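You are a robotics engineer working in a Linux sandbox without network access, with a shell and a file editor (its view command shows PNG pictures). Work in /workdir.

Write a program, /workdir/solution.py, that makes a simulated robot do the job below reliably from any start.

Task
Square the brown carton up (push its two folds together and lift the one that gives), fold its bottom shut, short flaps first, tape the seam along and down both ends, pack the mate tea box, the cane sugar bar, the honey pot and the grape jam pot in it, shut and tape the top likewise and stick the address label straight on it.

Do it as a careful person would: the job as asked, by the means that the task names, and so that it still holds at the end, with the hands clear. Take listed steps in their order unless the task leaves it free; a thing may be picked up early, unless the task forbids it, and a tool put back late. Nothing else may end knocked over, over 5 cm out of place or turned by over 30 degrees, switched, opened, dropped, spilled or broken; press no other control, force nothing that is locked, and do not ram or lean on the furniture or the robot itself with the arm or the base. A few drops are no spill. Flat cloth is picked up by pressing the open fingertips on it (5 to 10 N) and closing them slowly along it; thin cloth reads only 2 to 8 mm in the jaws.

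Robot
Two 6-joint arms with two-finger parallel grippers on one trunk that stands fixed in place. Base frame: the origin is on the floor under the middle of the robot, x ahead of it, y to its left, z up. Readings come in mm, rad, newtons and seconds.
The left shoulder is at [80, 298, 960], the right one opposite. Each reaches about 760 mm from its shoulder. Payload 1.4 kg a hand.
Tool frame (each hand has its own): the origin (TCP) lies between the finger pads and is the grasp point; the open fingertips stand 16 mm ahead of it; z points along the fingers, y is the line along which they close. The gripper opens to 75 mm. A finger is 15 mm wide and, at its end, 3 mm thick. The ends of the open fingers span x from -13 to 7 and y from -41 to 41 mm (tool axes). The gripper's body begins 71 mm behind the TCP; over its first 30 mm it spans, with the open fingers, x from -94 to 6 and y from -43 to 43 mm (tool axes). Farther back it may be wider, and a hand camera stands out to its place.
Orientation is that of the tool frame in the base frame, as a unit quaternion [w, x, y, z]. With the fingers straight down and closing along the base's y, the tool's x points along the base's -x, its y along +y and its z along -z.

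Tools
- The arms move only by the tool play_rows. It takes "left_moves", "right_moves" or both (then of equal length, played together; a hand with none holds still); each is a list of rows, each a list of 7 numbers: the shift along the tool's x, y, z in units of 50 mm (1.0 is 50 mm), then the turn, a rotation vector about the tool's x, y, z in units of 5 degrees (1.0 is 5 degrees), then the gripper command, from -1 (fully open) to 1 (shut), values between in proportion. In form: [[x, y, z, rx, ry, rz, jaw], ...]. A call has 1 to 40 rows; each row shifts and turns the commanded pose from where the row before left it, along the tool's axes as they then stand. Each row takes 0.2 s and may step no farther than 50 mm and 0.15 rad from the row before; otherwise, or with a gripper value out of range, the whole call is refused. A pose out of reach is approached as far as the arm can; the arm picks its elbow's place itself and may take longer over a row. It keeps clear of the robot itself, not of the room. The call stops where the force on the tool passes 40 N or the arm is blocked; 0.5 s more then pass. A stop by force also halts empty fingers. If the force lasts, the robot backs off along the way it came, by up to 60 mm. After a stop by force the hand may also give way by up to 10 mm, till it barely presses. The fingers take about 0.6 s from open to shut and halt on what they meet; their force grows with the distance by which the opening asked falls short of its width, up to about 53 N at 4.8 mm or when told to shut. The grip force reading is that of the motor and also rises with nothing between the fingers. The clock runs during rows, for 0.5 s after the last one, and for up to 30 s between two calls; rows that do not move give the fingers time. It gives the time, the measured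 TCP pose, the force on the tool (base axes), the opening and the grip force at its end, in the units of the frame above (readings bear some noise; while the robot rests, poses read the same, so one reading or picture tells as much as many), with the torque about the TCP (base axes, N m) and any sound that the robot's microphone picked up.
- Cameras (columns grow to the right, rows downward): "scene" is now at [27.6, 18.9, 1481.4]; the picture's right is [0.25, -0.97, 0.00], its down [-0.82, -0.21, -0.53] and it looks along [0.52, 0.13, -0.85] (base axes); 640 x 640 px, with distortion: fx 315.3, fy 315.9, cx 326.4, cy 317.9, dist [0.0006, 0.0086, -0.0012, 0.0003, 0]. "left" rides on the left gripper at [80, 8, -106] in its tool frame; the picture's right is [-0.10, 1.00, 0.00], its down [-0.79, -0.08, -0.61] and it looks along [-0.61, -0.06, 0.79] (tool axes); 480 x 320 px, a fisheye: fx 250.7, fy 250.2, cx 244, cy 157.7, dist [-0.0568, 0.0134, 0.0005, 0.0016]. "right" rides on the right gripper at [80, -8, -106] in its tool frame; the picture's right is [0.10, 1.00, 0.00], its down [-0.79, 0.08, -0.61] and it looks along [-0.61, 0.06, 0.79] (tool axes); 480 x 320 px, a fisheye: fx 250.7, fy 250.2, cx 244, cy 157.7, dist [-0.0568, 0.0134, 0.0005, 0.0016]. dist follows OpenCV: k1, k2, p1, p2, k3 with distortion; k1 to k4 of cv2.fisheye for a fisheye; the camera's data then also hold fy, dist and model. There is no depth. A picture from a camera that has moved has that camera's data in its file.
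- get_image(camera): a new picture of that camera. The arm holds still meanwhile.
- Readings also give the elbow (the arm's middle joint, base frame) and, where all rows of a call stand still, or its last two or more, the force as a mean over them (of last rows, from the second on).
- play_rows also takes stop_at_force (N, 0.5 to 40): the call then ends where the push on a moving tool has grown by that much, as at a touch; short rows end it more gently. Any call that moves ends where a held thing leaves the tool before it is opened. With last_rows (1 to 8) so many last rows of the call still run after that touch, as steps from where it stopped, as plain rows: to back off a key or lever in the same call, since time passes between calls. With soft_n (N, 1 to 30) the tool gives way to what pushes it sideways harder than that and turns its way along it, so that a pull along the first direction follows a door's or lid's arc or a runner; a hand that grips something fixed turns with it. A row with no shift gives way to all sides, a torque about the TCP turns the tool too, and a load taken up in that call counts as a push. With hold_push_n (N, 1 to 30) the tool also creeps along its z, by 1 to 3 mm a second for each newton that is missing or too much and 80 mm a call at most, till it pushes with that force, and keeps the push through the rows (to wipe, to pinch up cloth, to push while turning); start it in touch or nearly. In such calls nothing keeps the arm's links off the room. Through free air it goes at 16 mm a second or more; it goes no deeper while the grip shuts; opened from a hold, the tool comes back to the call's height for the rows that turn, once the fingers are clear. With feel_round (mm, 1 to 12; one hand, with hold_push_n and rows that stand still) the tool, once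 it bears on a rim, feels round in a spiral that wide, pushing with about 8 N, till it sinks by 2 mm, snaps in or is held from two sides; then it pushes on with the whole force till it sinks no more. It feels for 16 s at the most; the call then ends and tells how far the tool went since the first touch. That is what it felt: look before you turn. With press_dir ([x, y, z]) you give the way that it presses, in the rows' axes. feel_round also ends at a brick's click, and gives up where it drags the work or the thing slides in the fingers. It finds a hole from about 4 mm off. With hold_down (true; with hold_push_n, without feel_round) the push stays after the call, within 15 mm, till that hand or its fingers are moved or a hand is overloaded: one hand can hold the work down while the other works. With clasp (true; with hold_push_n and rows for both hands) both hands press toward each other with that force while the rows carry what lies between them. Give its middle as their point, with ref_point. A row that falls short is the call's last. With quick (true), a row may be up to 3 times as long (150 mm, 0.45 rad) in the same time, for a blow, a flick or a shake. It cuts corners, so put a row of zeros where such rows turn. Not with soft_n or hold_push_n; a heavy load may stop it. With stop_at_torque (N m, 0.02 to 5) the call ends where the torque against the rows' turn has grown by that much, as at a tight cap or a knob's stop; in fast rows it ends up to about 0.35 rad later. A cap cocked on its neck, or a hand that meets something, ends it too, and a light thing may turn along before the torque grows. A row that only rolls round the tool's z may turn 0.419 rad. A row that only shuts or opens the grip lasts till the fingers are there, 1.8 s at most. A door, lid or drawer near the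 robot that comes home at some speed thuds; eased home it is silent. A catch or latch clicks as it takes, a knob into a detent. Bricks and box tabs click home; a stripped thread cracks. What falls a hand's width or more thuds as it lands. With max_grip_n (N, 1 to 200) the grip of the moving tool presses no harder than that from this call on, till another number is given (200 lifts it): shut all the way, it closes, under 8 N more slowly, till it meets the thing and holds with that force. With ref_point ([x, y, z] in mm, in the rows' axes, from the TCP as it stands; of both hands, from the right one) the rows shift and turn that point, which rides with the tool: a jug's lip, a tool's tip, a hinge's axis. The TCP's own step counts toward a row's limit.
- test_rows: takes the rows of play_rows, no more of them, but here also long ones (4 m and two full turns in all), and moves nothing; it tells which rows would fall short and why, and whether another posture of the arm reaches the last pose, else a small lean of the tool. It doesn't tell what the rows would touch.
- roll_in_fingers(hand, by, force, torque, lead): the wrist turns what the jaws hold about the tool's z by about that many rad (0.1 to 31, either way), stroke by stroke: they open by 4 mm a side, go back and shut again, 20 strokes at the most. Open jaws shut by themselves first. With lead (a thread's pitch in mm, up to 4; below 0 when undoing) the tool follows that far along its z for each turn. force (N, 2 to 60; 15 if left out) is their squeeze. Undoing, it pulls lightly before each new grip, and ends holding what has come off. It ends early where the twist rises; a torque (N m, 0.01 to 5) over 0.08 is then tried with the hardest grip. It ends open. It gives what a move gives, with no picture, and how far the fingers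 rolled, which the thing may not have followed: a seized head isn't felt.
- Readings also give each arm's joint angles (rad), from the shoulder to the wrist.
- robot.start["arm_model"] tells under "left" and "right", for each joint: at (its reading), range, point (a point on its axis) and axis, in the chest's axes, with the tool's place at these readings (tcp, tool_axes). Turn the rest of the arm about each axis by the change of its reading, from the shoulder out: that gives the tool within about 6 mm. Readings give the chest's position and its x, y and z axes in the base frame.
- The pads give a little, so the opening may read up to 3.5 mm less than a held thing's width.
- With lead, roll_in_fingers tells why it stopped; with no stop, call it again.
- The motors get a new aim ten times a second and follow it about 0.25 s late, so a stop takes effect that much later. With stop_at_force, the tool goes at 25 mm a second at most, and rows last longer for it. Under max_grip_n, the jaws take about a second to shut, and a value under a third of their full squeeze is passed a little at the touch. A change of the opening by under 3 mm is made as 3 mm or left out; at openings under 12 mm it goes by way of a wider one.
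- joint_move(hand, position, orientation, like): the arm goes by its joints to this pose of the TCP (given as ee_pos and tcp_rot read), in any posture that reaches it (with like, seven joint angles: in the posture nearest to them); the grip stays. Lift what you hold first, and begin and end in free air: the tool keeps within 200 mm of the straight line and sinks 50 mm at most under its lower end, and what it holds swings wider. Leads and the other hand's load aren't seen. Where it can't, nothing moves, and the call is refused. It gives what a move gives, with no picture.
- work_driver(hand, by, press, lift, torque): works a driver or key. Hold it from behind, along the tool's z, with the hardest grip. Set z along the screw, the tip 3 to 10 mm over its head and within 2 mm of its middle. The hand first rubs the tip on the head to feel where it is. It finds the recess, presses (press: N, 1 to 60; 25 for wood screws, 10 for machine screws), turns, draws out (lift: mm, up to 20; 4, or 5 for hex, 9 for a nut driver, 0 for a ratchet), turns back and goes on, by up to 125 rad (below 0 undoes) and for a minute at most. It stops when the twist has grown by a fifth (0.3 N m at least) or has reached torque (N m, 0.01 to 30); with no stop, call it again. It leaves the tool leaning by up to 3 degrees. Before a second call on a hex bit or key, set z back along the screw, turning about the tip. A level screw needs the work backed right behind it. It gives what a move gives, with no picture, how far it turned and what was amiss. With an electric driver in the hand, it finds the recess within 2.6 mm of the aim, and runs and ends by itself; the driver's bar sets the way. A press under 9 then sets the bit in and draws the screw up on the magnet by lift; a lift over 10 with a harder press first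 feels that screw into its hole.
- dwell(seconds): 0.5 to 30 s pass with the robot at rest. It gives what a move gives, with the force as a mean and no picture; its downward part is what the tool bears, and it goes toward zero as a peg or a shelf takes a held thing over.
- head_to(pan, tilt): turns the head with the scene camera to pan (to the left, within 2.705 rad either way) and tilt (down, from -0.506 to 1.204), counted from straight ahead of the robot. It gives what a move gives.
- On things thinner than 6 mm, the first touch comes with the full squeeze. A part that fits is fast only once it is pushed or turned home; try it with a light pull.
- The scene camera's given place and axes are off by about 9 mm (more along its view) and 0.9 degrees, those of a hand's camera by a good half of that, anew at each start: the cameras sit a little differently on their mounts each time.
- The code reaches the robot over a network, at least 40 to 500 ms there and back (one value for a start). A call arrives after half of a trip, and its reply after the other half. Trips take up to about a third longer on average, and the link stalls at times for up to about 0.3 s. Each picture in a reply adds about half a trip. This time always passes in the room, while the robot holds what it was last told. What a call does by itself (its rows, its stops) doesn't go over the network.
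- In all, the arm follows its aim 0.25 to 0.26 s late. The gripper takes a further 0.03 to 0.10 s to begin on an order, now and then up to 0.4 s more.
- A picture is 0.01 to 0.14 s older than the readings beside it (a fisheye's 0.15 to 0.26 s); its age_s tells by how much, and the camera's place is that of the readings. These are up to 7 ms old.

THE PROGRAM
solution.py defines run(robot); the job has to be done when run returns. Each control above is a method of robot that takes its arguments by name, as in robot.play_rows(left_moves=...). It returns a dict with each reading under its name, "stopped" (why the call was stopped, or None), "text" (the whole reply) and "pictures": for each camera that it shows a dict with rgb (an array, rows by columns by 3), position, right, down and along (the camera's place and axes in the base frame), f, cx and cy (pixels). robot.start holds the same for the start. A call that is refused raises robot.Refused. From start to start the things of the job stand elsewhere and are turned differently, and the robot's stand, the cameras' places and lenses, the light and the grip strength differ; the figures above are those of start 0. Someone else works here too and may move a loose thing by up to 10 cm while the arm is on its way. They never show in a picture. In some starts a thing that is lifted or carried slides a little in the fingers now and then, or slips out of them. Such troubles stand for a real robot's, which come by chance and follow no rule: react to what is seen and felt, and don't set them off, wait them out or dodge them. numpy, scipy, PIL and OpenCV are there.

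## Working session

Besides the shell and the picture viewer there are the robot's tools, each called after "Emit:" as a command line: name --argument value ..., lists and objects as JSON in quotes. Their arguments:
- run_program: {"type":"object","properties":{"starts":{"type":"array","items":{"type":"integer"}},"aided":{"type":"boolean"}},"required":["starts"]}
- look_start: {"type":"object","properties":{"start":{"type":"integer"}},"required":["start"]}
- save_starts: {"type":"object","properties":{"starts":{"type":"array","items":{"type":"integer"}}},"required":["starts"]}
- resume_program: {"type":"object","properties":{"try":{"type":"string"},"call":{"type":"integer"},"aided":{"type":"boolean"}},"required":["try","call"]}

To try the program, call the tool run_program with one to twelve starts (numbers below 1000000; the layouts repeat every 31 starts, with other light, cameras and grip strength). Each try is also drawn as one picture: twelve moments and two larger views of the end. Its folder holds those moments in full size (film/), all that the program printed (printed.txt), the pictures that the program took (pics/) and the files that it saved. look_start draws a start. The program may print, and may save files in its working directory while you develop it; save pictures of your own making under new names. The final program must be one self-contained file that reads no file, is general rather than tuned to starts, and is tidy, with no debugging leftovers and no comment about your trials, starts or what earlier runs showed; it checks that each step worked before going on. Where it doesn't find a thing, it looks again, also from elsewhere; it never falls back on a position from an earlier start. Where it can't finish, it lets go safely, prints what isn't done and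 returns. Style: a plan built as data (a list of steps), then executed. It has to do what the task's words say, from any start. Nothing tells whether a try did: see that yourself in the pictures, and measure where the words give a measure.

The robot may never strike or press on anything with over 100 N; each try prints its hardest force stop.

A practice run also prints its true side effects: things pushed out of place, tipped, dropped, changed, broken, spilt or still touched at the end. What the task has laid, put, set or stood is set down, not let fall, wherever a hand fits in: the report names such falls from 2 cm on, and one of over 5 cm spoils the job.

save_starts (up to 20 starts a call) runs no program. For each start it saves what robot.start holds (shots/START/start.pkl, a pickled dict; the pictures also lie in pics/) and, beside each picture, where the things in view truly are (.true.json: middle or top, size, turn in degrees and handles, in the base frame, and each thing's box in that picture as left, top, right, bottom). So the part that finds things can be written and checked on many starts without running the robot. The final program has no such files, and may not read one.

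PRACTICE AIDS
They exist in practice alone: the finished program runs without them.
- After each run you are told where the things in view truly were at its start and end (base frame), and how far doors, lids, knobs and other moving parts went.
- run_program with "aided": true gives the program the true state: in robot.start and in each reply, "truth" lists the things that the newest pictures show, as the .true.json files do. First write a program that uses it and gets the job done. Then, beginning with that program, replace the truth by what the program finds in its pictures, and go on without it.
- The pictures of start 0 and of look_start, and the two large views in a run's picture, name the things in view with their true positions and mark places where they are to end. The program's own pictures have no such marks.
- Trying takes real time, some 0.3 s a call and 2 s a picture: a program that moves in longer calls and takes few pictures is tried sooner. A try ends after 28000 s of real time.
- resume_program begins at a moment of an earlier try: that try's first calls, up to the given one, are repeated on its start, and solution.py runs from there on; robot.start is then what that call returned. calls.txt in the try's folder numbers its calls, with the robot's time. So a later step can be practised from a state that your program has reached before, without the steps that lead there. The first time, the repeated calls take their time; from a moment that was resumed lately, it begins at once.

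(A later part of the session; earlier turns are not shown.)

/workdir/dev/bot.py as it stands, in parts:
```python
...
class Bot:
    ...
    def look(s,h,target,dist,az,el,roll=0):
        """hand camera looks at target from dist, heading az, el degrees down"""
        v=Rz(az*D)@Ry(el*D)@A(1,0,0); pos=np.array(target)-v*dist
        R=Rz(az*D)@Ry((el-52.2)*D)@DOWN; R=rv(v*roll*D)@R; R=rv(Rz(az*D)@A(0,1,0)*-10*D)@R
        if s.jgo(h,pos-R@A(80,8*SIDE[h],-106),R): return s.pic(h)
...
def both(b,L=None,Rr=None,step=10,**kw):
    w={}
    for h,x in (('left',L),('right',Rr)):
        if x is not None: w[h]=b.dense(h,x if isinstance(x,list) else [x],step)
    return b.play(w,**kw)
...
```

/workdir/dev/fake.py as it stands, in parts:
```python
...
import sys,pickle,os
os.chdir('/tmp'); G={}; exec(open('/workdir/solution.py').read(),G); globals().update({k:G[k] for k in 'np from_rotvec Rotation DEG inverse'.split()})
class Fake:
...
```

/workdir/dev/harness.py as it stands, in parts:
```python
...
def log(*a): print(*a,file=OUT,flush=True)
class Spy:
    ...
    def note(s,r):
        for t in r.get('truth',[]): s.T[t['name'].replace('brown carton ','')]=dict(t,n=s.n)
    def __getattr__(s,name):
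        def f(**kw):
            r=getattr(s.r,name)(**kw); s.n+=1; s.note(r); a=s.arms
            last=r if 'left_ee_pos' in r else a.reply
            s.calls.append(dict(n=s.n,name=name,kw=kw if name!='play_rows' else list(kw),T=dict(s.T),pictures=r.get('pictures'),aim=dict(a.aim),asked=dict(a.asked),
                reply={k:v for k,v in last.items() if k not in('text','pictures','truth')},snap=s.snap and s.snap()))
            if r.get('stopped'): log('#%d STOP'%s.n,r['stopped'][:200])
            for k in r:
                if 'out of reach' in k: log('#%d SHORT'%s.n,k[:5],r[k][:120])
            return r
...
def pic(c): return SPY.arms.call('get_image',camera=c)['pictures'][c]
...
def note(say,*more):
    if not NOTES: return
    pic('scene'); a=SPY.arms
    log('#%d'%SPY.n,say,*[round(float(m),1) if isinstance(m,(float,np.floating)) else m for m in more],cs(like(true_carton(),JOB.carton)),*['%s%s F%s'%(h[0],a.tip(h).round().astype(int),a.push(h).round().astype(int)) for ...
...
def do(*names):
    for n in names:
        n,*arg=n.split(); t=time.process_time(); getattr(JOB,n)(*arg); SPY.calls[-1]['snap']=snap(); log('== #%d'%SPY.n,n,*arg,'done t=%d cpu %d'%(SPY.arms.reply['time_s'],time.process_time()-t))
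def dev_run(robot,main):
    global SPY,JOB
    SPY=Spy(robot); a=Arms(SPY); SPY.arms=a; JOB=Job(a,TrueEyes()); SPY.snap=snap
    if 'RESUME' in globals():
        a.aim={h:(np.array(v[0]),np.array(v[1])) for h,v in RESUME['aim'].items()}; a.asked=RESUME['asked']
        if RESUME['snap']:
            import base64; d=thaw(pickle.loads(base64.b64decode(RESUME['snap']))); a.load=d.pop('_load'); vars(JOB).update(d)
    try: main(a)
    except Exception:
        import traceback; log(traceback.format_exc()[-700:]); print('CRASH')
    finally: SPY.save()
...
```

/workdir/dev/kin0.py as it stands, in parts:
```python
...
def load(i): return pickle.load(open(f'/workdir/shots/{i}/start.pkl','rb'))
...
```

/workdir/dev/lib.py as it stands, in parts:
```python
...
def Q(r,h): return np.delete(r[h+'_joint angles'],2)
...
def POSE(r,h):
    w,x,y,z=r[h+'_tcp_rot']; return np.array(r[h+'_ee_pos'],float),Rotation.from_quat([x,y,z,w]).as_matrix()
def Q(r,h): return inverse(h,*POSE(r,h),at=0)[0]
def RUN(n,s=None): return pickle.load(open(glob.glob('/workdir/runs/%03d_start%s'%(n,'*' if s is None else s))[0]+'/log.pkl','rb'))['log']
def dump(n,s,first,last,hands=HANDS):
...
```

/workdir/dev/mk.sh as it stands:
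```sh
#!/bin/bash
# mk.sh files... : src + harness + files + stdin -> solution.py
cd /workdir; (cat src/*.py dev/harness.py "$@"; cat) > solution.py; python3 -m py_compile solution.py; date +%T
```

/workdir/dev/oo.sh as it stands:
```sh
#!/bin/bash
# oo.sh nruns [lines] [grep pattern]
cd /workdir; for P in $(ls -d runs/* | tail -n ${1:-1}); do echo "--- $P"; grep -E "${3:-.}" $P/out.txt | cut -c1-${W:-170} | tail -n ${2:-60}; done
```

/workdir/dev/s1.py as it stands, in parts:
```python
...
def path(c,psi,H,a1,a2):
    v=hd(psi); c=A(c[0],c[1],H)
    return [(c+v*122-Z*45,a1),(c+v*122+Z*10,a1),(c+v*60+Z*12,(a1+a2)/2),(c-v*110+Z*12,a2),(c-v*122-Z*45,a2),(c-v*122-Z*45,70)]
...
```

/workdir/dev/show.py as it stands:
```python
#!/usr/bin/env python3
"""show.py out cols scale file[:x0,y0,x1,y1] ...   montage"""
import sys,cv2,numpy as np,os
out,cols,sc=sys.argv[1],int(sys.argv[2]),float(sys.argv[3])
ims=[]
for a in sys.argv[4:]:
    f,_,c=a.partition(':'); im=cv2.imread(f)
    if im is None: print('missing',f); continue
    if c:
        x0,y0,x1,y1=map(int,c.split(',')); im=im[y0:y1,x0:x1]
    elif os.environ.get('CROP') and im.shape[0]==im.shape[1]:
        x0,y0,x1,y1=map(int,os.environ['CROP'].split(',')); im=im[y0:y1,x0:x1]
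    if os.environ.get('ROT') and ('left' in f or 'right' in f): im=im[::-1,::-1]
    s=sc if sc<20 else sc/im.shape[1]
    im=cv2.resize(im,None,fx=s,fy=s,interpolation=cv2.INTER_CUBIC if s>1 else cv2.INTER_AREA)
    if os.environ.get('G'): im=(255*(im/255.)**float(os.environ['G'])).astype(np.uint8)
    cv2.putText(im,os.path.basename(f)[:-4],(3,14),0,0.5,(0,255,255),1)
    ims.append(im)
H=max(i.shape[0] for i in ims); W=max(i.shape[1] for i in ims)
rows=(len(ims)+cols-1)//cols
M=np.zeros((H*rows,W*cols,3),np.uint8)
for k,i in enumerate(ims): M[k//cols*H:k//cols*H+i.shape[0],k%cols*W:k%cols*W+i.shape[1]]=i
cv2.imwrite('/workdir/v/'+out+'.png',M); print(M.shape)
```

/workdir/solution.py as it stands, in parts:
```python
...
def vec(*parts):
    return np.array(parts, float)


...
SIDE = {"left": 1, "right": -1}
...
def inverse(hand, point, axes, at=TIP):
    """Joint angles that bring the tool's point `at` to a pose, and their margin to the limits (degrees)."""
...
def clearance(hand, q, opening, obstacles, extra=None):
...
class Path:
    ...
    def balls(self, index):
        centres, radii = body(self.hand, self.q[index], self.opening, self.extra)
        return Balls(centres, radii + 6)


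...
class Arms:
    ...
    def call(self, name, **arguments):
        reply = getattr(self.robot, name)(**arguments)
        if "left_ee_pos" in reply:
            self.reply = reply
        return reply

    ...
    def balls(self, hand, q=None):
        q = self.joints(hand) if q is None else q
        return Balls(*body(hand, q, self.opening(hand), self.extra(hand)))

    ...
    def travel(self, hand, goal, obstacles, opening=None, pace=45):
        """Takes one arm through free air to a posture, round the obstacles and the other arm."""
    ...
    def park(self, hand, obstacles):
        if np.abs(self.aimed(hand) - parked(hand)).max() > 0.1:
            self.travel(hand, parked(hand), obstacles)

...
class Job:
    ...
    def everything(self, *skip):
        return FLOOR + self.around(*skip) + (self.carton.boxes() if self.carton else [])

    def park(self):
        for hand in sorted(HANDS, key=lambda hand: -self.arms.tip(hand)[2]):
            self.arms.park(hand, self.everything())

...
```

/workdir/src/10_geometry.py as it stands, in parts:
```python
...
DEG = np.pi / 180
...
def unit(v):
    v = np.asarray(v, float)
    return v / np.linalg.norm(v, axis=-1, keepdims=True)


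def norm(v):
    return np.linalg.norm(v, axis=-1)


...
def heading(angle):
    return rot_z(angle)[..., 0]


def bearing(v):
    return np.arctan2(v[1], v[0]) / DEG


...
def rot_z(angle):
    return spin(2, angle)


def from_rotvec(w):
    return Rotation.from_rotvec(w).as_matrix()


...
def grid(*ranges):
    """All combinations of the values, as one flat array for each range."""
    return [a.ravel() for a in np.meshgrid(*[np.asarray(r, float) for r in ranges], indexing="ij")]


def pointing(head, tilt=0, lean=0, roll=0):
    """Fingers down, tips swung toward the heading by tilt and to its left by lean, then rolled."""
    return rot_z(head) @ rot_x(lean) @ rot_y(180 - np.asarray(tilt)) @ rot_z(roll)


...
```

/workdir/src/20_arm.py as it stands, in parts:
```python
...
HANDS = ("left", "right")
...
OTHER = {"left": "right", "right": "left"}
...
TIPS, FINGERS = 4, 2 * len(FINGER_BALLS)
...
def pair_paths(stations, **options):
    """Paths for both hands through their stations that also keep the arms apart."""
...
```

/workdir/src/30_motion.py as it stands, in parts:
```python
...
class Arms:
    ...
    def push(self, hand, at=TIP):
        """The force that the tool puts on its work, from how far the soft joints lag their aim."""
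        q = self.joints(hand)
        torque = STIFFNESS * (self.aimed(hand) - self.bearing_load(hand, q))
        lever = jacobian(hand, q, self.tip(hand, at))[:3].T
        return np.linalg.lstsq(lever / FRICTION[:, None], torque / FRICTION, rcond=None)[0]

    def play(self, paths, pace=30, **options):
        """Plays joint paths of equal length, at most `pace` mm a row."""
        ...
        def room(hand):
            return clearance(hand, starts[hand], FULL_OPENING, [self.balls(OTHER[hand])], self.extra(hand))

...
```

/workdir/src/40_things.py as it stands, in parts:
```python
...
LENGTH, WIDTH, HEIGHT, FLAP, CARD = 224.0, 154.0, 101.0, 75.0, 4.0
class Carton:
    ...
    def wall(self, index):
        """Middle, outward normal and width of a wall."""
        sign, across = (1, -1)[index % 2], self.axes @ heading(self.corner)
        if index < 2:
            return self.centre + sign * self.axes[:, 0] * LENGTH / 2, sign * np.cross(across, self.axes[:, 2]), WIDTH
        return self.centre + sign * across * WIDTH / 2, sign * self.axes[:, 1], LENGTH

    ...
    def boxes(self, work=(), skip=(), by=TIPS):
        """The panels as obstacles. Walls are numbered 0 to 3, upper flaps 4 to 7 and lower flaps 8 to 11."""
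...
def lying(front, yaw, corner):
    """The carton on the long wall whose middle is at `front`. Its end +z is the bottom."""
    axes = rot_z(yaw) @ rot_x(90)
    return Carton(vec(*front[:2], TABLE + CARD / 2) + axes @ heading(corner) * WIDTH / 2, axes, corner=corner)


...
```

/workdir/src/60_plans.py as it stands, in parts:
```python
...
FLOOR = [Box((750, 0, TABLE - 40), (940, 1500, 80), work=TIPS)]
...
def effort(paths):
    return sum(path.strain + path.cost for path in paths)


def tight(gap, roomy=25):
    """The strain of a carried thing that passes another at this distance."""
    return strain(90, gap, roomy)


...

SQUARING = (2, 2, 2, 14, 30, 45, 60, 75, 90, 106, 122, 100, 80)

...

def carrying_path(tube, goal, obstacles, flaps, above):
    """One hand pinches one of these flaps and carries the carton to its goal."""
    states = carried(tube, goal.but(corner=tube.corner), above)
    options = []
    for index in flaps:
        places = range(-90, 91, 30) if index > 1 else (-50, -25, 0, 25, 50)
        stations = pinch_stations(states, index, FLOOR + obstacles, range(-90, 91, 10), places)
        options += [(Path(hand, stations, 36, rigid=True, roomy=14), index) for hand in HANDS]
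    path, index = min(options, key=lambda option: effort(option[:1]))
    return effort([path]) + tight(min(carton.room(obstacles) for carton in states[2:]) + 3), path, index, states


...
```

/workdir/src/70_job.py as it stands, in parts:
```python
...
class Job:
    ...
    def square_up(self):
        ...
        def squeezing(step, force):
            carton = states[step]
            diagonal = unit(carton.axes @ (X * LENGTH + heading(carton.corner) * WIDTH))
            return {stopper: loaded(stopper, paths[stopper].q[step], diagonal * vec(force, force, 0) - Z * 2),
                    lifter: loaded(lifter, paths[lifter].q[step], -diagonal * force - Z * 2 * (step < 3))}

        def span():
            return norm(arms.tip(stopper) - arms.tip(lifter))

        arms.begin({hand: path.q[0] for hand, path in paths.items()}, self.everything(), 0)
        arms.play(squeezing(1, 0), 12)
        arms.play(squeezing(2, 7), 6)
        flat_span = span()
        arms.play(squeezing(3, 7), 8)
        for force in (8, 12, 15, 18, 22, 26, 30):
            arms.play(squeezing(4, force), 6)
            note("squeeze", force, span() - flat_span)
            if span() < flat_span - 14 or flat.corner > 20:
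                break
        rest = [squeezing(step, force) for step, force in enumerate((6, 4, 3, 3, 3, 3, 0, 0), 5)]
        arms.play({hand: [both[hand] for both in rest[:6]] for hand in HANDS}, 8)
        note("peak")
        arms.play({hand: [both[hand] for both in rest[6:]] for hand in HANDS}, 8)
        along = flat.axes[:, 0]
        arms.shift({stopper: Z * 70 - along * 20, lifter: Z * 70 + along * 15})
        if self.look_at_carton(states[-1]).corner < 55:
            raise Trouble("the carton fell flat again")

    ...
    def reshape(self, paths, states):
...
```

```bash
cd /workdir; python3 - <<'E'
p='src/60_plans.py'; s=open(p).read()
a=s.index('SQUARING ='); b=s.index('def carrying_path')
s=s[:a]+'''SQUARING = (2, 2, 2, 12, 30, 45, 60, 75, 90, 106, 122, 100, 80)


def squaring_paths(flat, obstacles, slide, stopper):
    """One hand stops the first fold while the other lifts the second; half open, the carton slides on by `slide`."""
    front, along, yaw = flat.wall(3)[0], flat.axes[:, 0], bearing(flat.axes[:, 0])
    corners = np.maximum(SQUARING, flat.corner)
    peaks = np.maximum.accumulate(corners)
    states = [lying(front + along * slide * max(0, peak - 60) / 62, yaw, corner) for peak, corner in zip(peaks, corners)]
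    lean, roll, more = grid(range(-45, 46, 15), (90, 270), (-10, 0, 10))
    dislike = abs(lean) / 100 + abs(more) / 30
    options = []
    for offset in (0, -30, 30):
        stations = {hand: [] for hand in HANDS}
        for step, (carton, peak) in enumerate(zip(states, peaks)):
            gap, high = {0: (20, 75), 1: (20, 0), len(states) - 1: (20, 12)}.get(step, (0, 0))
            aside, raised = carton.axes[:, 2] * offset + Z * high, min(1, carton.corner / 90) ** 2
            first = carton.wall(3)[0] - along * (LENGTH / 2 + gap + 3) + aside + Z * 10 * (peak > 70)
            second = carton.wall(0)[0] + carton.axes @ heading(carton.corner) * (WIDTH / 2 - 28 * raised) + aside
            second += along * (gap + 4 + max(0, 28 * raised * np.cos(carton.corner * DEG)))
            panels = lying(carton.wall(3)[0], yaw, min(carton.corner, 102)).boxes(work=range(12), by=FINGERS)
            stations[stopper].append((first, pointing(yaw, np.clip(peak - 58, STOP_TILT, 46) + more, lean, roll),
                                      FLOOR + obstacles + panels, dislike))
            stations[OTHER[stopper]].append((second, pointing(yaw + 180, LIFT_TILT + carton.corner / 12 + more, lean, roll),
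                                             FLOOR + obstacles + carton.boxes(work=range(12), by=FINGERS), dislike))
        paths = pair_paths(stations, roomy=14)
        options.append((effort(paths.values()) + abs(offset) / 100, paths))
    cost, paths = min(options, key=lambda option: option[0])
    return cost + tight(min(carton.room(obstacles) for carton in states[4:]) + 3), paths, states


STOP_TILT, LIFT_TILT = 40, 3


'''+s[b:]
open(p,'w').write(s)
p='src/70_job.py'; s=open(p).read()
a=s.index('        arms.play(squeezing(3, 7), 8)'); b=s.index('        note("peak")')
s=s[:a]+'''        for force in range(7, 32, 2):
            arms.play(squeezing(3, force), 8)
            log("squeeze", force, round(span() - flat_span), arms.push("left"), arms.push("right"))
            if span() < flat_span - 14 or flat.corner > 20:
                break
        note("buckled")
        rest = [squeezing(step, force) for step, force in enumerate((8, 6, 4, 3, 3, 3, 3, 0, 0), 4)]
        arms.play({hand: [both[hand] for both in rest[:7]] for hand in HANDS}, 8)
'''+s[b:].replace('rest[6:]','rest[7:]')
open(p,'w').write(s)
E
dev/mk.sh <<'E'
def main(a):
    import os; log(os.getcwd(),[k for k in SPY.start if 'left' not in k and 'right' not in k])
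    do('survey','square_up')
E
```

```text
08:32:10
```

Emit:
run_program --starts '[8]' --aided true

```text
start 8: the program ran to its end; ended at 39 s after 17 calls; force stops 0; side effects: none; picture: runs/058_start8/film.png
truly, at the start (base frame, mm): brown carton middle [480.0, -55.0, 742.0], turned -90.0 degrees; mate tea box middle [357.0, 211.0, 761.0], turned 78.0 degrees; brown carton inside top [435.0, -55.0, 818.0], turned -90.0 degrees; cane sugar bar middle [467.0, 302.0, 758.0], turned -64.0 degrees; honey pot middle [345.0, -399.0, 763.0], turned 40.0 degrees; grape jam pot middle [521.0, -390.0, 763.0], turned 67.0 degrees; address label middle [565.0, 160.0, 815.0], turned -90.0 degrees; brown carton back bottom flap middle [391.0, -205.0, 751.0], turned to 0.0 degrees (shut 90.0, open 0.0); brown carton back wall middle [480.0, -205.0, 751.0], turned to 178.0 degrees (shut 90.0, open 0.0); brown carton front bottom flap middle [391.0, -55.0, 742.0], turned to 0.0 degrees (shut 90.0, open 0.0); brown carton left bottom flap middle [395.0, -20.0, 748.0], turned to 0.0 degrees (shut 90.0, open 0.0); brown carton back top flap middle [569.0, -205.0, 751.0], turned to 0.0 degrees (shut 90.0, open 0.0); brown carton left wall middle [480.0, -20.0, 748.0], turned to 2.0 degrees (shut 90.0, open 0.0); brown carton front top flap middle [569.0, -55.0, 742.0], turned to 0.0 degrees (shut 90.0, open 0.0); brown carton left top flap middle [565.0, -20.0, 748.0], turned to 0.0 degrees (shut 90.0, open 0.0); red tape gun middle [503.0, -516.0, 769.0], turned 2.0 degrees
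truly, at the end (base frame, mm): brown carton middle [494.0, -124.0, 742.0], turned -82.0 degrees; mate tea box middle [357.0, 211.0, 761.0], turned 78.0 degrees; brown carton inside top [450.0, -130.0, 818.0], turned -82.0 degrees; cane sugar bar middle [467.0, 302.0, 758.0], turned -64.0 degrees; honey pot middle [345.0, -399.0, 763.0], turned 40.0 degrees; grape jam pot middle [529.0, -419.0, 763.0], turned 52.0 degrees; address label middle [565.0, 160.0, 815.0], turned -90.0 degrees; brown carton back bottom flap middle [427.0, -284.0, 751.0], turned to 0.0 degrees (shut 90.0, open 0.0); red tape gun middle [503.0, -516.0, 769.0], turned 2.0 degrees; brown carton back wall middle [515.0, -272.0, 751.0], turned to 178.0 degrees (shut 90.0, open 0.0); brown carton front bottom flap middle [406.0, -136.0, 742.0], turned to 0.0 degrees (shut 90.0, open 0.0)
truly, parts that move: brown carton back bottom flap turns from 90 (shut) to 0 (open) degrees: 0 at the start, 0 to 0 on the way, 0 at the end; brown carton back wall turns from 90 (shut) to 0 (open) degrees: 178 at the start, 178 to 178 on the way, 178 at the end; brown carton front bottom flap turns from 90 (shut) to 0 (open) degrees: 0 at the start, 0 to 0 on the way, 0 at the end; brown carton left bottom flap turns from 90 (shut) to 0 (open) degrees: 0 at the start, 0 to 0.3 on the way, 0.3 at the end; brown carton back top flap turns from 90 (shut) to 0 (open) degrees: 0 at the start, 0 to 0 on the way, 0 at the end; brown carton left wall turns from 90 (shut) to 0 (open) degrees: 2 at the start, 2 to 2 on the way, 2 at the end; brown carton front top flap turns from 90 (shut) to 0 (open) degrees: 0 at the start, 0 to 0 on the way, -0 at the end; brown carton left top flap turns from 90 (shut) to 0 (open) degrees: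 0 at the start, 0 to 0 on the way, 0 at the end
CRASH
```

```bash
cd /workdir; W=200 dev/oo.sh 1 45
```

```text
--- runs/058_start8
/workdir/runs/058_start8 ['stopped', 'text', 'time_s', 'chest position', 'chest axes', 'head pan, tilt', 'truth', 'pictures', 'arm_model']
== #3 survey done t=4 cpu 0
squeeze 7 -5 [ 0.3 -1.9 -1.8] [0.1 0.6 1.5]
squeeze 9 -29 [ 0.5 -1.1 -0.8] [0.  0.1 0.5]
#10 buckled C[ 484 -110  747] yaw -92 up [-57   2   0] corner 2 U[0 0 0 0] L[0 0 0 0] l[442  24 758] F[ 0 -1 -1] r[ 444 -276  774] F[0 0 1] 
#12 peak C[ 509 -209  747] yaw -81 up [-57  -9   0] corner 2 U[0 0 0 0] L[0 0 0 0] l[448 -87 755] F[ 0 -1 -2] r[ 446 -238  847] F[0 0 0] 
#17 LOOK C[ 504 -198  746] yaw -82 up [-57  -8   0] corner 2 U[0 0 0 0] L[0 0 0 0]
Traceback (most recent call last):
  File "solution.py", line 1091, in dev_run
    try: main(a)
         ~~~~^^^
  File "solution.py", line 1098, in main
    do('survey','square_up')
    ~~^^^^^^^^^^^^^^^^^^^^^^
  File "solution.py", line 1083, in do
    n,*arg=n.split(); t=time.process_time(); getattr(JOB,n)(*arg); SPY.calls[-1]['snap']=snap(); log('== #%d'%SPY.n,n,*arg,'done t=%d cpu %d'%(SPY.arms.reply['time_s'],time.process_time()-t))
                                             ~~~~~~~~~~~~~~^^^^^^
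  File "solution.py", line 890, in square_up
    raise Trouble("the carton fell flat again")
<run_path>.Trouble: the carton fell flat again
```

```bash
cd /workdir; sed -i 's/log(traceback.format_exc()\[-700:\])/log("CRASH",repr(sys.exc_info()[1]),[(f.name,f.lineno) for f in traceback.extract_tb(sys.exc_info()[2])][-4:])/' dev/harness.py; cat > /tmp/a.py <<'E'
import sys; sys.path.insert(0,'/workdir/dev')
from lib import *
dump(58,8,4,12)
E
python3 /tmp/a.py; P=runs/058_start8; ls $P/film; CROP=200,200,520,420 dev/show.py a 3 450 $P/film/0[3-8]*
```

```text
#4 t7 | l tip[ 261  442 1032] aim[-1 -2 -2] F[0 0 1] z[  2   2 -10] w75 | r tip[ 449 -344  821] aim[0 0 1] F[-5  0  1] z[  0   1 -10] w0 
#5 t10 | l tip[450  76 817] aim[0 4 0] F[0 0 1] z[ 2 -6 -7] w0 | r tip[ 450 -344  821] aim[ 0 -1  1] F[-1  0  0] z[  0   1 -10] w0 
#6 t12 | l tip[448  85 750] aim[ -5   0 -16] F[-9  5 13] z[ 2 -5 -8] w0 | r tip[ 450 -345  746] aim[-2  0 -3] F[1 0 0] z[  0   1 -10] w0 
#7 t15 | l tip[446  35 755] aim[-2 -4 -3] F[0 0 1] z[ 2 -6 -8] w0 | r tip[ 447 -294  744] aim[-3  7  1] F[ 0 -1  1] z[  0   2 -10] w0 
#8 t16 | l tip[446  35 755] aim[-2 -4 -3] F[0 0 1] z[ 2 -6 -8] w0 | r tip[ 444 -289  771] aim[2 5 4] F[ 1 -1 -1] z[  0   2 -10] w0 
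#9 t18 | l tip[442  24 758] aim[ 1 -2 -1] F[-1  0  1] z[ 2 -6 -8] w0 | r tip[ 444 -276  774] aim[1 2 2] F[ 3  0 -1] z[  0   2 -10] w0 
#11 t27 | l tip[448 -87 755] aim[-3 -1 -9] F[-1  1  2] z[ 0 -7 -7] w0 | r tip[ 446 -238  847] aim[ 2 -2 -2] F[-4  1  0] z[  0   3 -10] w0 
00_0s.png
01_4s.png
02_10s.png
03_16s.png
04_18s.png
05_27s.png
06_27s.png
07_27s.png
08_33s.png
09_39s.png
10_39s.png
11_39s.png
(562, 1350, 3)
```

View /workdir/v/a.png

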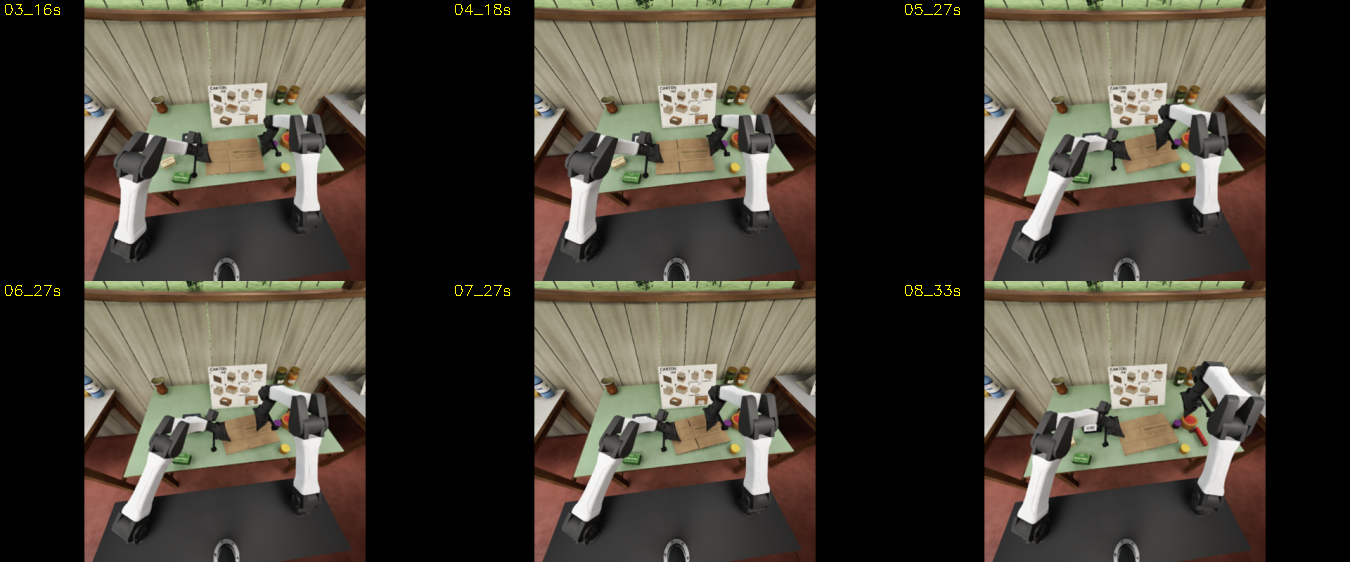

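```bash
cd /workdir; python3 - <<'E'
import json,pickle
d=json.load(open('shots/0/pics/000_right.true.json')); print({k:v for k,v in d.items() if k!='things'})
for t in d['things'][:5]: print(t)
print(json.load(open('shots/0/pics/000_right.json')))
s=pickle.load(open('shots/0/start.pkl','rb')); print(s['arm_model']['left']); print({k:v for k,v in s['pictures']['left'].items() if k!='rgb'})
E
grep -n "def project" -A22 dev/kin.py
```

```text
{'time_s': 0.0}
{'name': 'mate tea box', 'centre': [347.0, 433.0, 761.0], 'size': [95.0, 52.0, 42.0], 'yaw': -77.0, 'tilt': 0, 'foot_top_z': [740.0, 782.0], 'box': [441, 103, 487, 149]}
{'name': 'brown carton inside', 'top': [416.0, 163.0, 818.0], 'size': [208.0, 138.0], 'yaw': -98.0}
{'name': 'cane sugar bar', 'centre': [457.0, 488.0, 758.0], 'size': [80.0, 48.0, 36.0], 'yaw': -33.0, 'tilt': 0, 'foot_top_z': [740.0, 776.0], 'box': [439, 148, 472, 188]}
{'name': 'honey pot', 'centre': [359.0, -201.0, 763.0], 'size': [52.0, 52.0, 46.0], 'yaw': 124.0, 'tilt': 0, 'foot_top_z': [740.0, 786.0], 'box': [96, 106, 138, 152]}
{'name': 'grape jam pot', 'centre': [531.0, -196.0, 763.0], 'size': [52.0, 52.0, 46.0], 'yaw': -28.0, 'tilt': 0, 'foot_top_z': [740.0, 786.0]}
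{'position': [190.5, -40.8, 1062.5], 'right': [-0.1153, 0.9931, -0.0211], 'down': [0.7922, 0.1048, 0.6013], 'along': [0.5993, 0.0526, -0.7988], 'f': 250.7, 'cx': 244.0, 'cy': 157.7, 'fy': 250.2, 'dist': [-0.0568, 0.0134, 0.0005, 0.0016], 'model': 'fisheye', 'age_s': 0.212}
{'at': [0.09303, -0.00942, 0.0, 1.79071, 1.38352, 1.56259, 0.09285], 'range': [[-2.58309, 3.01942], [-1.53589, 2.05949], [0.0, 0.0], [0.03491, 3.05433], [-1.53589, 1.53589], [0.03491, 3.10669], [-2.05949, 2.05949]], 'point': [[60.0, 300.0, -40.9], [79.9, 298.1, 0.0], [79.9, 298.1, 0.0], [77.4, 298.3, 264.0], [328.4, 274.9, 271.5], [366.1, 271.4, 196.6], [325.9, 274.9, 162.2]], 'axis': [[0.0, 0.0, -1.0], [0.0929, 0.9957, 0.0], [0.0, 0.0, 0.0], [0.0929, 0.9957, 0.0], [0.0929, 0.9957, 0.0], [0.9954, -0.0929, -0.0231], [0.0238, 0.0061, 0.9997]], 'slides': [False, False, False, False, False, False, False], 'tcp': [278.8, 274.1, 32.3], 'tool_axes': [[-0.9997, 0.0003, 0.0238], [0.0001, 1.0, -0.0061], [-0.0238, -0.0061, -0.9997]]}
{'position': array([ 201.5,  282.4, 1100.2]), 'right': array([ 0.0975,  0.9952, -0.0086]), 'down': array([ 0.8023, -0.0734,  0.5924]), 'along': array([ 0.589 , -0.0647, -0.8055]), 'f': 250.7, 'cx': 244.0, 'cy': 157.7, 'fy': 250.2, 'dist': array([-0.0568,  0.0134,  0.0005,  0.0016]), 'model': 'fisheye', 'age_s': 0.226}
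52:def project(pic,P):
53-    P=np.atleast_2d(np.asarray(P,float))-pic['position']
54-    x,y,z=P@pic['right'],P@pic['down'],P@pic['along']; k=pic['dist']
55-    if pic['model']=='fisheye':
56-        r=np.hypot(x,y)+1e-9; t=np.arctan2(r,z); t2=t*t
57-        s=t*(1+t2*(k[0]+t2*(k[1]+t2*(k[2]+t2*k[3]))))/r; a,b=x*s,y*s
58-    else:
59-        x,y=x/z,y/z; r2=x*x+y*y; s=1+r2*(k[0]+r2*(k[1]+r2*k[4]))
60-        a=x*s+2*k[2]*x*y+k[3]*(r2+2*x*x); b=y*s+k[2]*(r2+2*y*y)+2*k[3]*x*y
61-    return np.column_stack([pic['f']*a+pic['cx'],pic['fy']*b+pic['cy']])
62-def rays(pic,uv):
63-    uv=np.atleast_2d(np.asarray(uv,float)); k=pic['dist']
64-    a,b=(uv[:,0]-pic['cx'])/pic['f'],(uv[:,1]-pic['cy'])/pic['fy']
65-    if pic['model']=='fisheye':
66-        r=np.hypot(a,b)+1e-9; t=r.copy()
67-        for _ in range(12): t2=t*t; t=r/(1+t2*(k[0]+t2*(k[1]+t2*(k[2]+t2*k[3]))))
68-        d=np.column_stack([a/r*np.sin(t),b/r*np.sin(t),np.cos(t)])
69-    else:
70-        x,y=a.copy(),b.copy()
71-        for _ in range(10):
72-            r2=x*x+y*y; s=1+r2*(k[0]+r2*(k[1]+r2*k[4]))
73-            x,y=(a-2*k[2]*x*y-k[3]*(r2+2*x*x))/s,(b-k[2]*(r2+2*y*y)-2*k[3]*x*y)/s
74-        d=np.column_stack([x,y,np.ones_like(x)]); d/=np.linalg.norm(d,axis=1)[:,None]
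```

```bash
cd /workdir; dev/mk.sh <<'E'
def main(a):
    do('survey'); rnd=np.random.default_rng(3); obs=JOB.everything()
    for hand in HANDS:
        for k in range(26):
            for _ in range(5000):
                p=vec(rnd.uniform(300,620),SIDE[hand]*rnd.uniform(-100,400),rnd.uniform(860,1000))
                R=pointing(rnd.uniform(-180,180),rnd.uniform(0,65),0,rnd.uniform(-180,180))
                g,m=inverse(hand,p,R); look=R@vec(-.61,0,.79); c=p+R@vec(80,0,-122)
                if m>8 and look[2]<-.4 and clearance(hand,g,75,obs+[a.balls(OTHER[hand])])>45:
                    hit=c+look*(745-c[2])/look[2]
                    if 330<hit[0]<650 and abs(hit[1])<300: break
            a.travel(hand,g,obs,0); a.call('dwell',seconds=.5); pic(hand)
        a.park(hand,obs)
E
python3 - <<'E'
p='/workdir/dev/harness.py'; s=open(p).read()
s=s.replace("pictures=r.get('pictures'),","pictures=r.get('pictures'),truth=r.get('truth'),")
open(p,'w').write(s)
s=open('/workdir/solution.py').read().replace("pictures=r.get('pictures'),","pictures=r.get('pictures'),truth=r.get('truth'),"); open('/workdir/solution.py','w').write(s)
E
```

```text
08:34:25
```

Emit:
run_program --starts '[8,10,16,20]' --aided true

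```text
start 8: the program ran to its end; ended at 261 s after 161 calls; force stops 0; side effects: none; picture: runs/059_start8/film.png
truly, at the start (base frame, mm): brown carton middle [480.0, -55.0, 742.0], turned -90.0 degrees; mate tea box middle [357.0, 211.0, 761.0], turned 78.0 degrees; brown carton inside top [435.0, -55.0, 818.0], turned -90.0 degrees; cane sugar bar middle [467.0, 302.0, 758.0], turned -64.0 degrees; honey pot middle [345.0, -399.0, 763.0], turned 40.0 degrees; grape jam pot middle [521.0, -390.0, 763.0], turned 67.0 degrees; address label middle [565.0, 160.0, 815.0], turned -90.0 degrees; brown carton back bottom flap middle [391.0, -205.0, 751.0], turned to 0.0 degrees (shut 90.0, open 0.0); brown carton back wall middle [480.0, -205.0, 751.0], turned to 178.0 degrees (shut 90.0, open 0.0); brown carton front bottom flap middle [391.0, -55.0, 742.0], turned to 0.0 degrees (shut 90.0, open 0.0); brown carton left bottom flap middle [395.0, -20.0, 748.0], turned to 0.0 degrees (shut 90.0, open 0.0); brown carton back top flap middle [569.0, -205.0, 751.0], turned to 0.0 degrees (shut 90.0, open 0.0); brown carton left wall middle [480.0, -20.0, 748.0], turned to 2.0 degrees (shut 90.0, open 0.0); brown carton front top flap middle [569.0, -55.0, 742.0], turned to 0.0 degrees (shut 90.0, open 0.0); brown carton left top flap middle [565.0, -20.0, 748.0], turned to 0.0 degrees (shut 90.0, open 0.0); red tape gun middle [503.0, -516.0, 769.0], turned 2.0 degrees
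truly, at the end (base frame, mm): brown carton middle [480.0, -55.0, 742.0], turned -90.0 degrees; mate tea box middle [357.0, 211.0, 761.0], turned 78.0 degrees; brown carton inside top [435.0, -55.0, 818.0], turned -90.0 degrees; cane sugar bar middle [467.0, 302.0, 758.0], turned -64.0 degrees; honey pot middle [345.0, -399.0, 763.0], turned 40.0 degrees; grape jam pot middle [521.0, -390.0, 763.0], turned 67.0 degrees; address label middle [565.0, 160.0, 815.0], turned -90.0 degrees; brown carton back bottom flap middle [391.0, -205.0, 751.0], turned to 0.0 degrees (shut 90.0, open 0.0); red tape gun middle [503.0, -516.0, 769.0], turned 2.0 degrees; brown carton back wall middle [480.0, -205.0, 751.0], turned to 178.0 degrees (shut 90.0, open 0.0)
truly, parts that move: brown carton back bottom flap turns from 90 (shut) to 0 (open) degrees: 0 at the start, 0 to 0 on the way, 0 at the end; brown carton back wall turns from 90 (shut) to 0 (open) degrees: 178 at the start, 178 to 178 on the way, 178 at the end; brown carton front bottom flap turns from 90 (shut) to 0 (open) degrees: 0 at the start, 0 to 0 on the way, 0 at the end; brown carton left bottom flap turns from 90 (shut) to 0 (open) degrees: 0 at the start, 0 to 0 on the way, 0 at the end; brown carton back top flap turns from 90 (shut) to 0 (open) degrees: 0 at the start, 0 to 0 on the way, 0 at the end; brown carton left wall turns from 90 (shut) to 0 (open) degrees: 2 at the start, 2 to 2 on the way, 2 at the end; brown carton front top flap turns from 90 (shut) to 0 (open) degrees: 0 at the start, 0 to 0 on the way, 0 at the end; brown carton left top flap turns from 90 (shut) to 0 (open) degrees: 0 at the start, 0 to 0 on the way, 0 at the end

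start 10: the program ran to its end; ended at 263 s after 161 calls; force stops 0; side effects: none; picture: runs/059_start10/film.png
truly, at the start (base frame, mm): brown carton middle [517.0, 30.0, 742.0], turned -89.0 degrees; mate tea box middle [491.0, 473.0, 761.0], turned 149.0 degrees; brown carton inside top [472.0, 30.0, 818.0], turned -89.0 degrees; cane sugar bar middle [453.0, 306.0, 758.0], turned -35.0 degrees; honey pot middle [399.0, -278.0, 763.0], turned -11.0 degrees; grape jam pot middle [507.0, -296.0, 763.0], turned 139.0 degrees; address label middle [599.0, 282.0, 815.0], turned -73.0 degrees; brown carton back bottom flap middle [430.0, -121.0, 751.0], turned to 0.0 degrees (shut 90.0, open 0.0); brown carton front bottom flap middle [428.0, 29.0, 742.0], turned to 0.0 degrees (shut 90.0, open 0.0); brown carton left bottom flap middle [431.0, 64.0, 748.0], turned to 0.0 degrees (shut 90.0, open 0.0); brown carton back wall middle [519.0, -120.0, 751.0], turned to 178.0 degrees (shut 90.0, open 0.0); brown carton left wall middle [516.0, 65.0, 748.0], turned to 2.0 degrees (shut 90.0, open 0.0); brown carton back top flap middle [608.0, -118.0, 751.0], turned to 0.0 degrees (shut 90.0, open 0.0); brown carton front top flap middle [605.0, 32.0, 742.0], turned to 0.0 degrees (shut 90.0, open 0.0); brown carton left top flap middle [601.0, 67.0, 748.0], turned to 0.0 degrees (shut 90.0, open 0.0)
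truly, at the end (base frame, mm): mate tea box middle [491.0, 473.0, 761.0], turned 149.0 degrees; brown carton inside top [472.0, 30.0, 818.0], turned -89.0 degrees; cane sugar bar middle [453.0, 306.0, 758.0], turned -35.0 degrees; honey pot middle [399.0, -278.0, 763.0], turned -11.0 degrees; grape jam pot middle [507.0, -296.0, 763.0], turned 139.0 degrees; address label middle [599.0, 282.0, 815.0], turned -73.0 degrees; red tape gun middle [504.0, -416.0, 769.0], turned 2.0 degrees; brown carton right bottom flap middle [434.0, -156.0, 744.0], turned to -0.0 degrees (shut 90.0, open 0.0)
truly, parts that move: brown carton back bottom flap turns from 90 (shut) to 0 (open) degrees: 0 at the start, 0 to 0 on the way, 0 at the end; brown carton front bottom flap turns from 90 (shut) to 0 (open) degrees: 0 at the start, 0 to 0 on the way, 0 at the end; brown carton left bottom flap turns from 90 (shut) to 0 (open) degrees: 0 at the start, 0 to 0 on the way, 0 at the end; brown carton back wall turns from 90 (shut) to 0 (open) degrees: 178 at the start, 178 to 178 on the way, 178 at the end; brown carton left wall turns from 90 (shut) to 0 (open) degrees: 2 at the start, 2 to 2 on the way, 2 at the end; brown carton back top flap turns from 90 (shut) to 0 (open) degrees: 0 at the start, 0 to 0 on the way, 0 at the end; brown carton front top flap turns from 90 (shut) to 0 (open) degrees: 0 at the start, 0 to 0 on the way, 0 at the end; brown carton left top flap turns from 90 (shut) to 0 (open) degrees: 0 at the start, 0 to 0 on the way, 0 at the end

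start 16: the program ran to its end; ended at 310 s after 161 calls; force stops 0; side effects: none; picture: runs/059_start16/film.png
truly, at the start (base frame, mm): mate tea box middle [393.0, 307.0, 761.0], turned 4.0 degrees; brown carton inside top [456.0, 31.0, 818.0], turned -84.0 degrees; cane sugar bar middle [452.0, 404.0, 758.0], turned -55.0 degrees; honey pot middle [343.0, -178.0, 763.0], turned -179.0 degrees; grape jam pot middle [435.0, -295.0, 763.0], turned -150.0 degrees; address label middle [664.0, 235.0, 815.0], turned -56.0 degrees; brown carton left bottom flap middle [412.0, 61.0, 748.0], turned to 0.0 degrees (shut 90.0, open 0.0); brown carton back bottom flap middle [429.0, -123.0, 751.0], turned to 0.0 degrees (shut 90.0, open 0.0); brown carton front bottom flap middle [412.0, 26.0, 742.0], turned to 0.0 degrees (shut 90.0, open 0.0); brown carton left wall middle [496.0, 70.0, 748.0], turned to 2.0 degrees (shut 90.0, open 0.0); brown carton back wall middle [517.0, -113.0, 751.0], turned to 178.0 degrees (shut 90.0, open 0.0); brown carton left top flap middle [581.0, 80.0, 748.0], turned to 0.0 degrees (shut 90.0, open 0.0); brown carton front top flap middle [589.0, 45.0, 742.0], turned to 0.0 degrees (shut 90.0, open 0.0); brown carton back top flap middle [605.0, -103.0, 751.0], turned to 0.0 degrees (shut 90.0, open 0.0); label feeder middle [686.0, 250.0, 777.0], turned -56.0 degrees; red tape gun middle [504.0, -416.0, 769.0], turned 2.0 degrees
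truly, at the end (base frame, mm): brown carton middle [500.0, 36.0, 742.0], turned -84.0 degrees; mate tea box middle [393.0, 307.0, 761.0], turned 4.0 degrees; brown carton inside top [456.0, 31.0, 818.0], turned -84.0 degrees; cane sugar bar middle [452.0, 404.0, 758.0], turned -55.0 degrees; honey pot middle [343.0, -178.0, 763.0], turned -179.0 degrees; grape jam pot middle [435.0, -295.0, 763.0], turned -150.0 degrees; address label middle [664.0, 235.0, 815.0], turned -56.0 degrees; red tape gun middle [504.0, -416.0, 769.0], turned 2.0 degrees
truly, parts that move: brown carton left bottom flap turns from 90 (shut) to 0 (open) degrees: 0 at the start, 0 to 0 on the way, 0 at the end; brown carton back bottom flap turns from 90 (shut) to 0 (open) degrees: 0 at the start, 0 to 0 on the way, 0 at the end; brown carton front bottom flap turns from 90 (shut) to 0 (open) degrees: 0 at the start, 0 to 0 on the way, 0 at the end; brown carton left wall turns from 90 (shut) to 0 (open) degrees: 2 at the start, 2 to 2 on the way, 2 at the end; brown carton back wall turns from 90 (shut) to 0 (open) degrees: 178 at the start, 178 to 178 on the way, 178 at the end; brown carton left top flap turns from 90 (shut) to 0 (open) degrees: 0 at the start, 0 to 0 on the way, 0 at the end; brown carton front top flap turns from 90 (shut) to 0 (open) degrees: 0 at the start, 0 to 0 on the way, 0 at the end; brown carton back top flap turns from 90 (shut) to 0 (open) degrees: 0 at the start, 0 to 0 on the way, 0 at the end

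start 20: the program ran to its end; ended at 316 s after 161 calls; force stops 0; side effects: none; picture: runs/059_start20/film.png
truly, at the start (base frame, mm): brown carton middle [526.0, 58.0, 742.0], turned -92.0 degrees; mate tea box middle [516.0, 232.0, 761.0], turned 150.0 degrees; brown carton inside top [482.0, 60.0, 818.0], turned -92.0 degrees; cane sugar bar middle [530.0, 343.0, 758.0], turned 60.0 degrees; honey pot middle [431.0, -293.0, 763.0], turned 105.0 degrees; grape jam pot middle [529.0, -280.0, 763.0], turned -64.0 degrees; address label middle [678.0, 271.0, 815.0], turned -78.0 degrees; brown carton back bottom flap middle [433.0, -89.0, 751.0], turned to 0.0 degrees (shut 90.0, open 0.0); brown carton back wall middle [521.0, -92.0, 751.0], turned to 178.0 degrees (shut 90.0, open 0.0); brown carton front bottom flap middle [438.0, 61.0, 742.0], turned to 0.0 degrees (shut 90.0, open 0.0); brown carton left bottom flap middle [443.0, 96.0, 748.0], turned to 0.0 degrees (shut 90.0, open 0.0); brown carton left wall middle [528.0, 93.0, 748.0], turned to 2.0 degrees (shut 90.0, open 0.0); brown carton back top flap middle [610.0, -95.0, 751.0], turned to 0.0 degrees (shut 90.0, open 0.0); brown carton front top flap middle [615.0, 55.0, 742.0], turned to 0.0 degrees (shut 90.0, open 0.0); brown carton left top flap middle [612.0, 90.0, 748.0], turned to 0.0 degrees (shut 90.0, open 0.0)
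truly, at the end (base frame, mm): mate tea box middle [516.0, 232.0, 761.0], turned 150.0 degrees; brown carton inside top [482.0, 60.0, 818.0], turned -92.0 degrees; cane sugar bar middle [530.0, 343.0, 758.0], turned 60.0 degrees; honey pot middle [431.0, -293.0, 763.0], turned 105.0 degrees; grape jam pot middle [529.0, -280.0, 763.0], turned -64.0 degrees; address label middle [678.0, 271.0, 815.0], turned -78.0 degrees; red tape gun middle [553.0, -416.0, 769.0], turned 2.0 degrees
truly, parts that move: brown carton back bottom flap turns from 90 (shut) to 0 (open) degrees: 0 at the start, 0 to 0 on the way, 0 at the end; brown carton back wall turns from 90 (shut) to 0 (open) degrees: 178 at the start, 178 to 178 on the way, 178 at the end; brown carton front bottom flap turns from 90 (shut) to 0 (open) degrees: 0 at the start, 0 to 0 on the way, 0 at the end; brown carton left bottom flap turns from 90 (shut) to 0 (open) degrees: 0 at the start, 0 to 0 on the way, 0 at the end; brown carton left wall turns from 90 (shut) to 0 (open) degrees: 2 at the start, 2 to 2 on the way, 2 at the end; brown carton back top flap turns from 90 (shut) to 0 (open) degrees: 0 at the start, 0 to 0 on the way, 0 at the end; brown carton front top flap turns from 90 (shut) to 0 (open) degrees: 0 at the start, 0 to 0 on the way, 0 at the end; brown carton left top flap turns from 90 (shut) to 0 (open) degrees: 0 at the start, 0 to 0 on the way, 0 at the end
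```

```bash
cd /workdir; cat > src/15_camera.py <<'E'
# ---------------------------------------------------------------- cameras


class View:
    """A picture with the place and the lens of its camera."""

    def __init__(self, picture):
        self.rgb, self.position = picture["rgb"], np.array(picture["position"], float)
        self.axes = np.column_stack([picture["right"], picture["down"], picture["along"]])
        self.focal, self.middle = vec(picture["f"], picture["fy"]), vec(picture["cx"], picture["cy"])
        self.lens, self.fisheye = list(picture["dist"]), picture.get("model") == "fisheye"

    def moved(self, change, about=None):
        """The view with its camera turned (a rotation vector in degrees) about a point, and then shifted."""
        other, turn = copy.copy(self), from_rotvec(change[3:] * DEG)
        about = self.position if about is None else about
        other.position, other.axes = about + turn @ (self.position - about) + change[:3], turn @ self.axes
        return other

    def project(self, points):
        local, k = (points - self.position) @ self.axes, self.lens
        if self.fisheye:
            off = norm(local[..., :2]) + 1e-9
            angle = np.arctan2(off, local[..., 2])
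            flat = local[..., :2] * (angle * np.polyval(k[3::-1] + [1], angle ** 2) / off)[..., None]
        else:
            flat = local[..., :2] / np.maximum(local[..., 2:], 1)
            square, both = (flat ** 2).sum(-1, keepdims=True), flat.prod(-1, keepdims=True)
            flat = (flat * np.polyval([k[4], k[1], k[0], 1], square) + 2 * both * vec(k[2], k[3])
                    + (square + 2 * flat ** 2) * vec(k[3], k[2]))
        return flat * self.focal + self.middle

    def rays(self, pixels):
        pixels = np.asarray(pixels, float)
        matrix = np.array([[self.focal[0], 0, self.middle[0]], [0, self.focal[1], self.middle[1]], [0, 0, 1]])
        undistort = cv2.fisheye.undistortPoints if self.fisheye else cv2.undistortPoints
        flat = undistort(pixels.reshape(-1, 1, 2), matrix, np.array(self.lens)).reshape(pixels.shape)
        return unit(np.concatenate([flat, np.ones_like(flat[..., :1])], -1)) @ self.axes.T

    def at_height(self, pixels, height):
        rays = self.rays(pixels)
        return self.position + rays * ((height - self.position[2]) / rays[..., 2])[..., None]


E
sed -i '1i import copy\n' src/10_geometry.py
cat > /tmp/c.py <<'E'
import sys; sys.path.insert(0,'/workdir/dev')
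from lib import *
from scipy.optimize import least_squares
np.set_printoptions(precision=1)
CORN=np.array([(a,b,c) for a in(-.5,.5) for b in(-.5,.5) for c in(-.5,.5)])
def corners(t,yaw):
    n=t['name']
    if 'size' in t and len(t['size'])==3 and 'centre' in t and n!='brown carton': return t['centre']+(CORN*t['size'])@rot_z(t['yaw']).T
    if n.endswith('flap'):
        w=n.split()[2]; return t['centre']+(CORN*vec(216 if w in('back','front') else 146,75,4))@rot_z(yaw).T
    if n.endswith('wall'):
        w=n.split()[2]; return t['centre']+(CORN*vec(220 if w in('back','front') else 150,101,4))@rot_z(yaw).T
out=[]
for s in (8,10,16,20):
    L=RUN(59,s); yaw=L[-1]['T']['inside']['yaw']
    for e in L:
        if e['name']!='get_image' or 'scene' in e['pictures']: continue
        h,p=list(e['pictures'].items())[0]; v=View(p); obs=[]
        for t in e['truth']:
            if 'box' in t and corners(t,yaw) is not None and 'carton' not in t['name']: obs.append((corners(t,yaw),np.array(t['box'],float),t['name']))
        if s==8 and e['n']<12: print([(t['name'],t.get('box'),t.get('size')) for t in e['truth']])
        P,R=POSE(e['reply'],h)
        def res(x):
            w=v.moved(x,P); r=[]
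            for c,b,_ in obs:
                u=w.project(c); d=np.r_[u.min(0),u.max(0)]-b; r+=list(d*((b>1)&(b<vec(478,318,478,318))))
            return np.r_[r,x*1e-3]
        if len(obs)<3: continue
        f=least_squares(res,np.zeros(6),loss='soft_l1'); C=np.linalg.inv(f.jac.T@f.jac)
        out.append(dict(s=s,h=h,q=Q(e['reply'],h),x=f.x,rms=np.sqrt((f.fun**2).mean()),sd=np.sqrt(np.diag(C)),v=p,obs=obs,P=P,R=R))
        if s==8: print(s,h[0],len(obs),'rms %.1f'%out[-1]['rms'],f.x,out[-1]['sd']*.5,(out[-1]['q']/DEG).round())
pickle.dump(out,open('/tmp/cal.pkl','wb')); print(len(out))
E
OMP_NUM_THREADS=1 python3 /tmp/c.py | cut -c1-900
```

```text
[('brown carton', None, [220.0, 101.0, 4.0]), ('mate tea box', None, [95.0, 52.0, 42.0]), ('brown carton inside', None, [208.0, 138.0]), ('cane sugar bar', None, [80.0, 48.0, 36.0]), ('honey pot', None, [52.0, 52.0, 46.0]), ('grape jam pot', None, [52.0, 52.0, 46.0]), ('address label', None, [76.0, 114.0, 0.0]), ('label feeder', None, [120.0, 118.0, 75.0]), ('brown carton left top flap', None, None), ('brown carton left wall', None, None), ('brown carton front top flap', None, None), ('brown carton left bottom flap', None, None), ('brown carton back bottom flap', None, None), ('red tape gun', None, [307.0, 125.0, 58.0]), ('brown carton front bottom flap', None, None), ('brown carton back wall', None, None)]
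[('brown carton', None, [220.0, 101.0, 4.0]), ('mate tea box', None, [95.0, 52.0, 42.0]), ('brown carton inside', None, [208.0, 138.0]), ('cane sugar bar', None, [80.0, 48.0, 36.0]), ('honey pot', None, [52.0, 52.0, 46.0]), ('grape jam pot', None, [52.0, 52.0, 46.0]), ('address label', None, [76.0, 114.0, 0.0]), ('label feeder', None, [120.0, 118.0, 75.0]), ('brown carton left wall', None, None), ('brown carton left bottom flap', None, None), ('brown carton left top flap', None, None), ('brown carton front bottom flap', None, None), ('brown carton front top flap', None, None), ('brown carton back bottom flap', None, None), ('red tape gun', None, [307.0, 125.0, 58.0]), ('brown carton back wall', None, None)]
0
```

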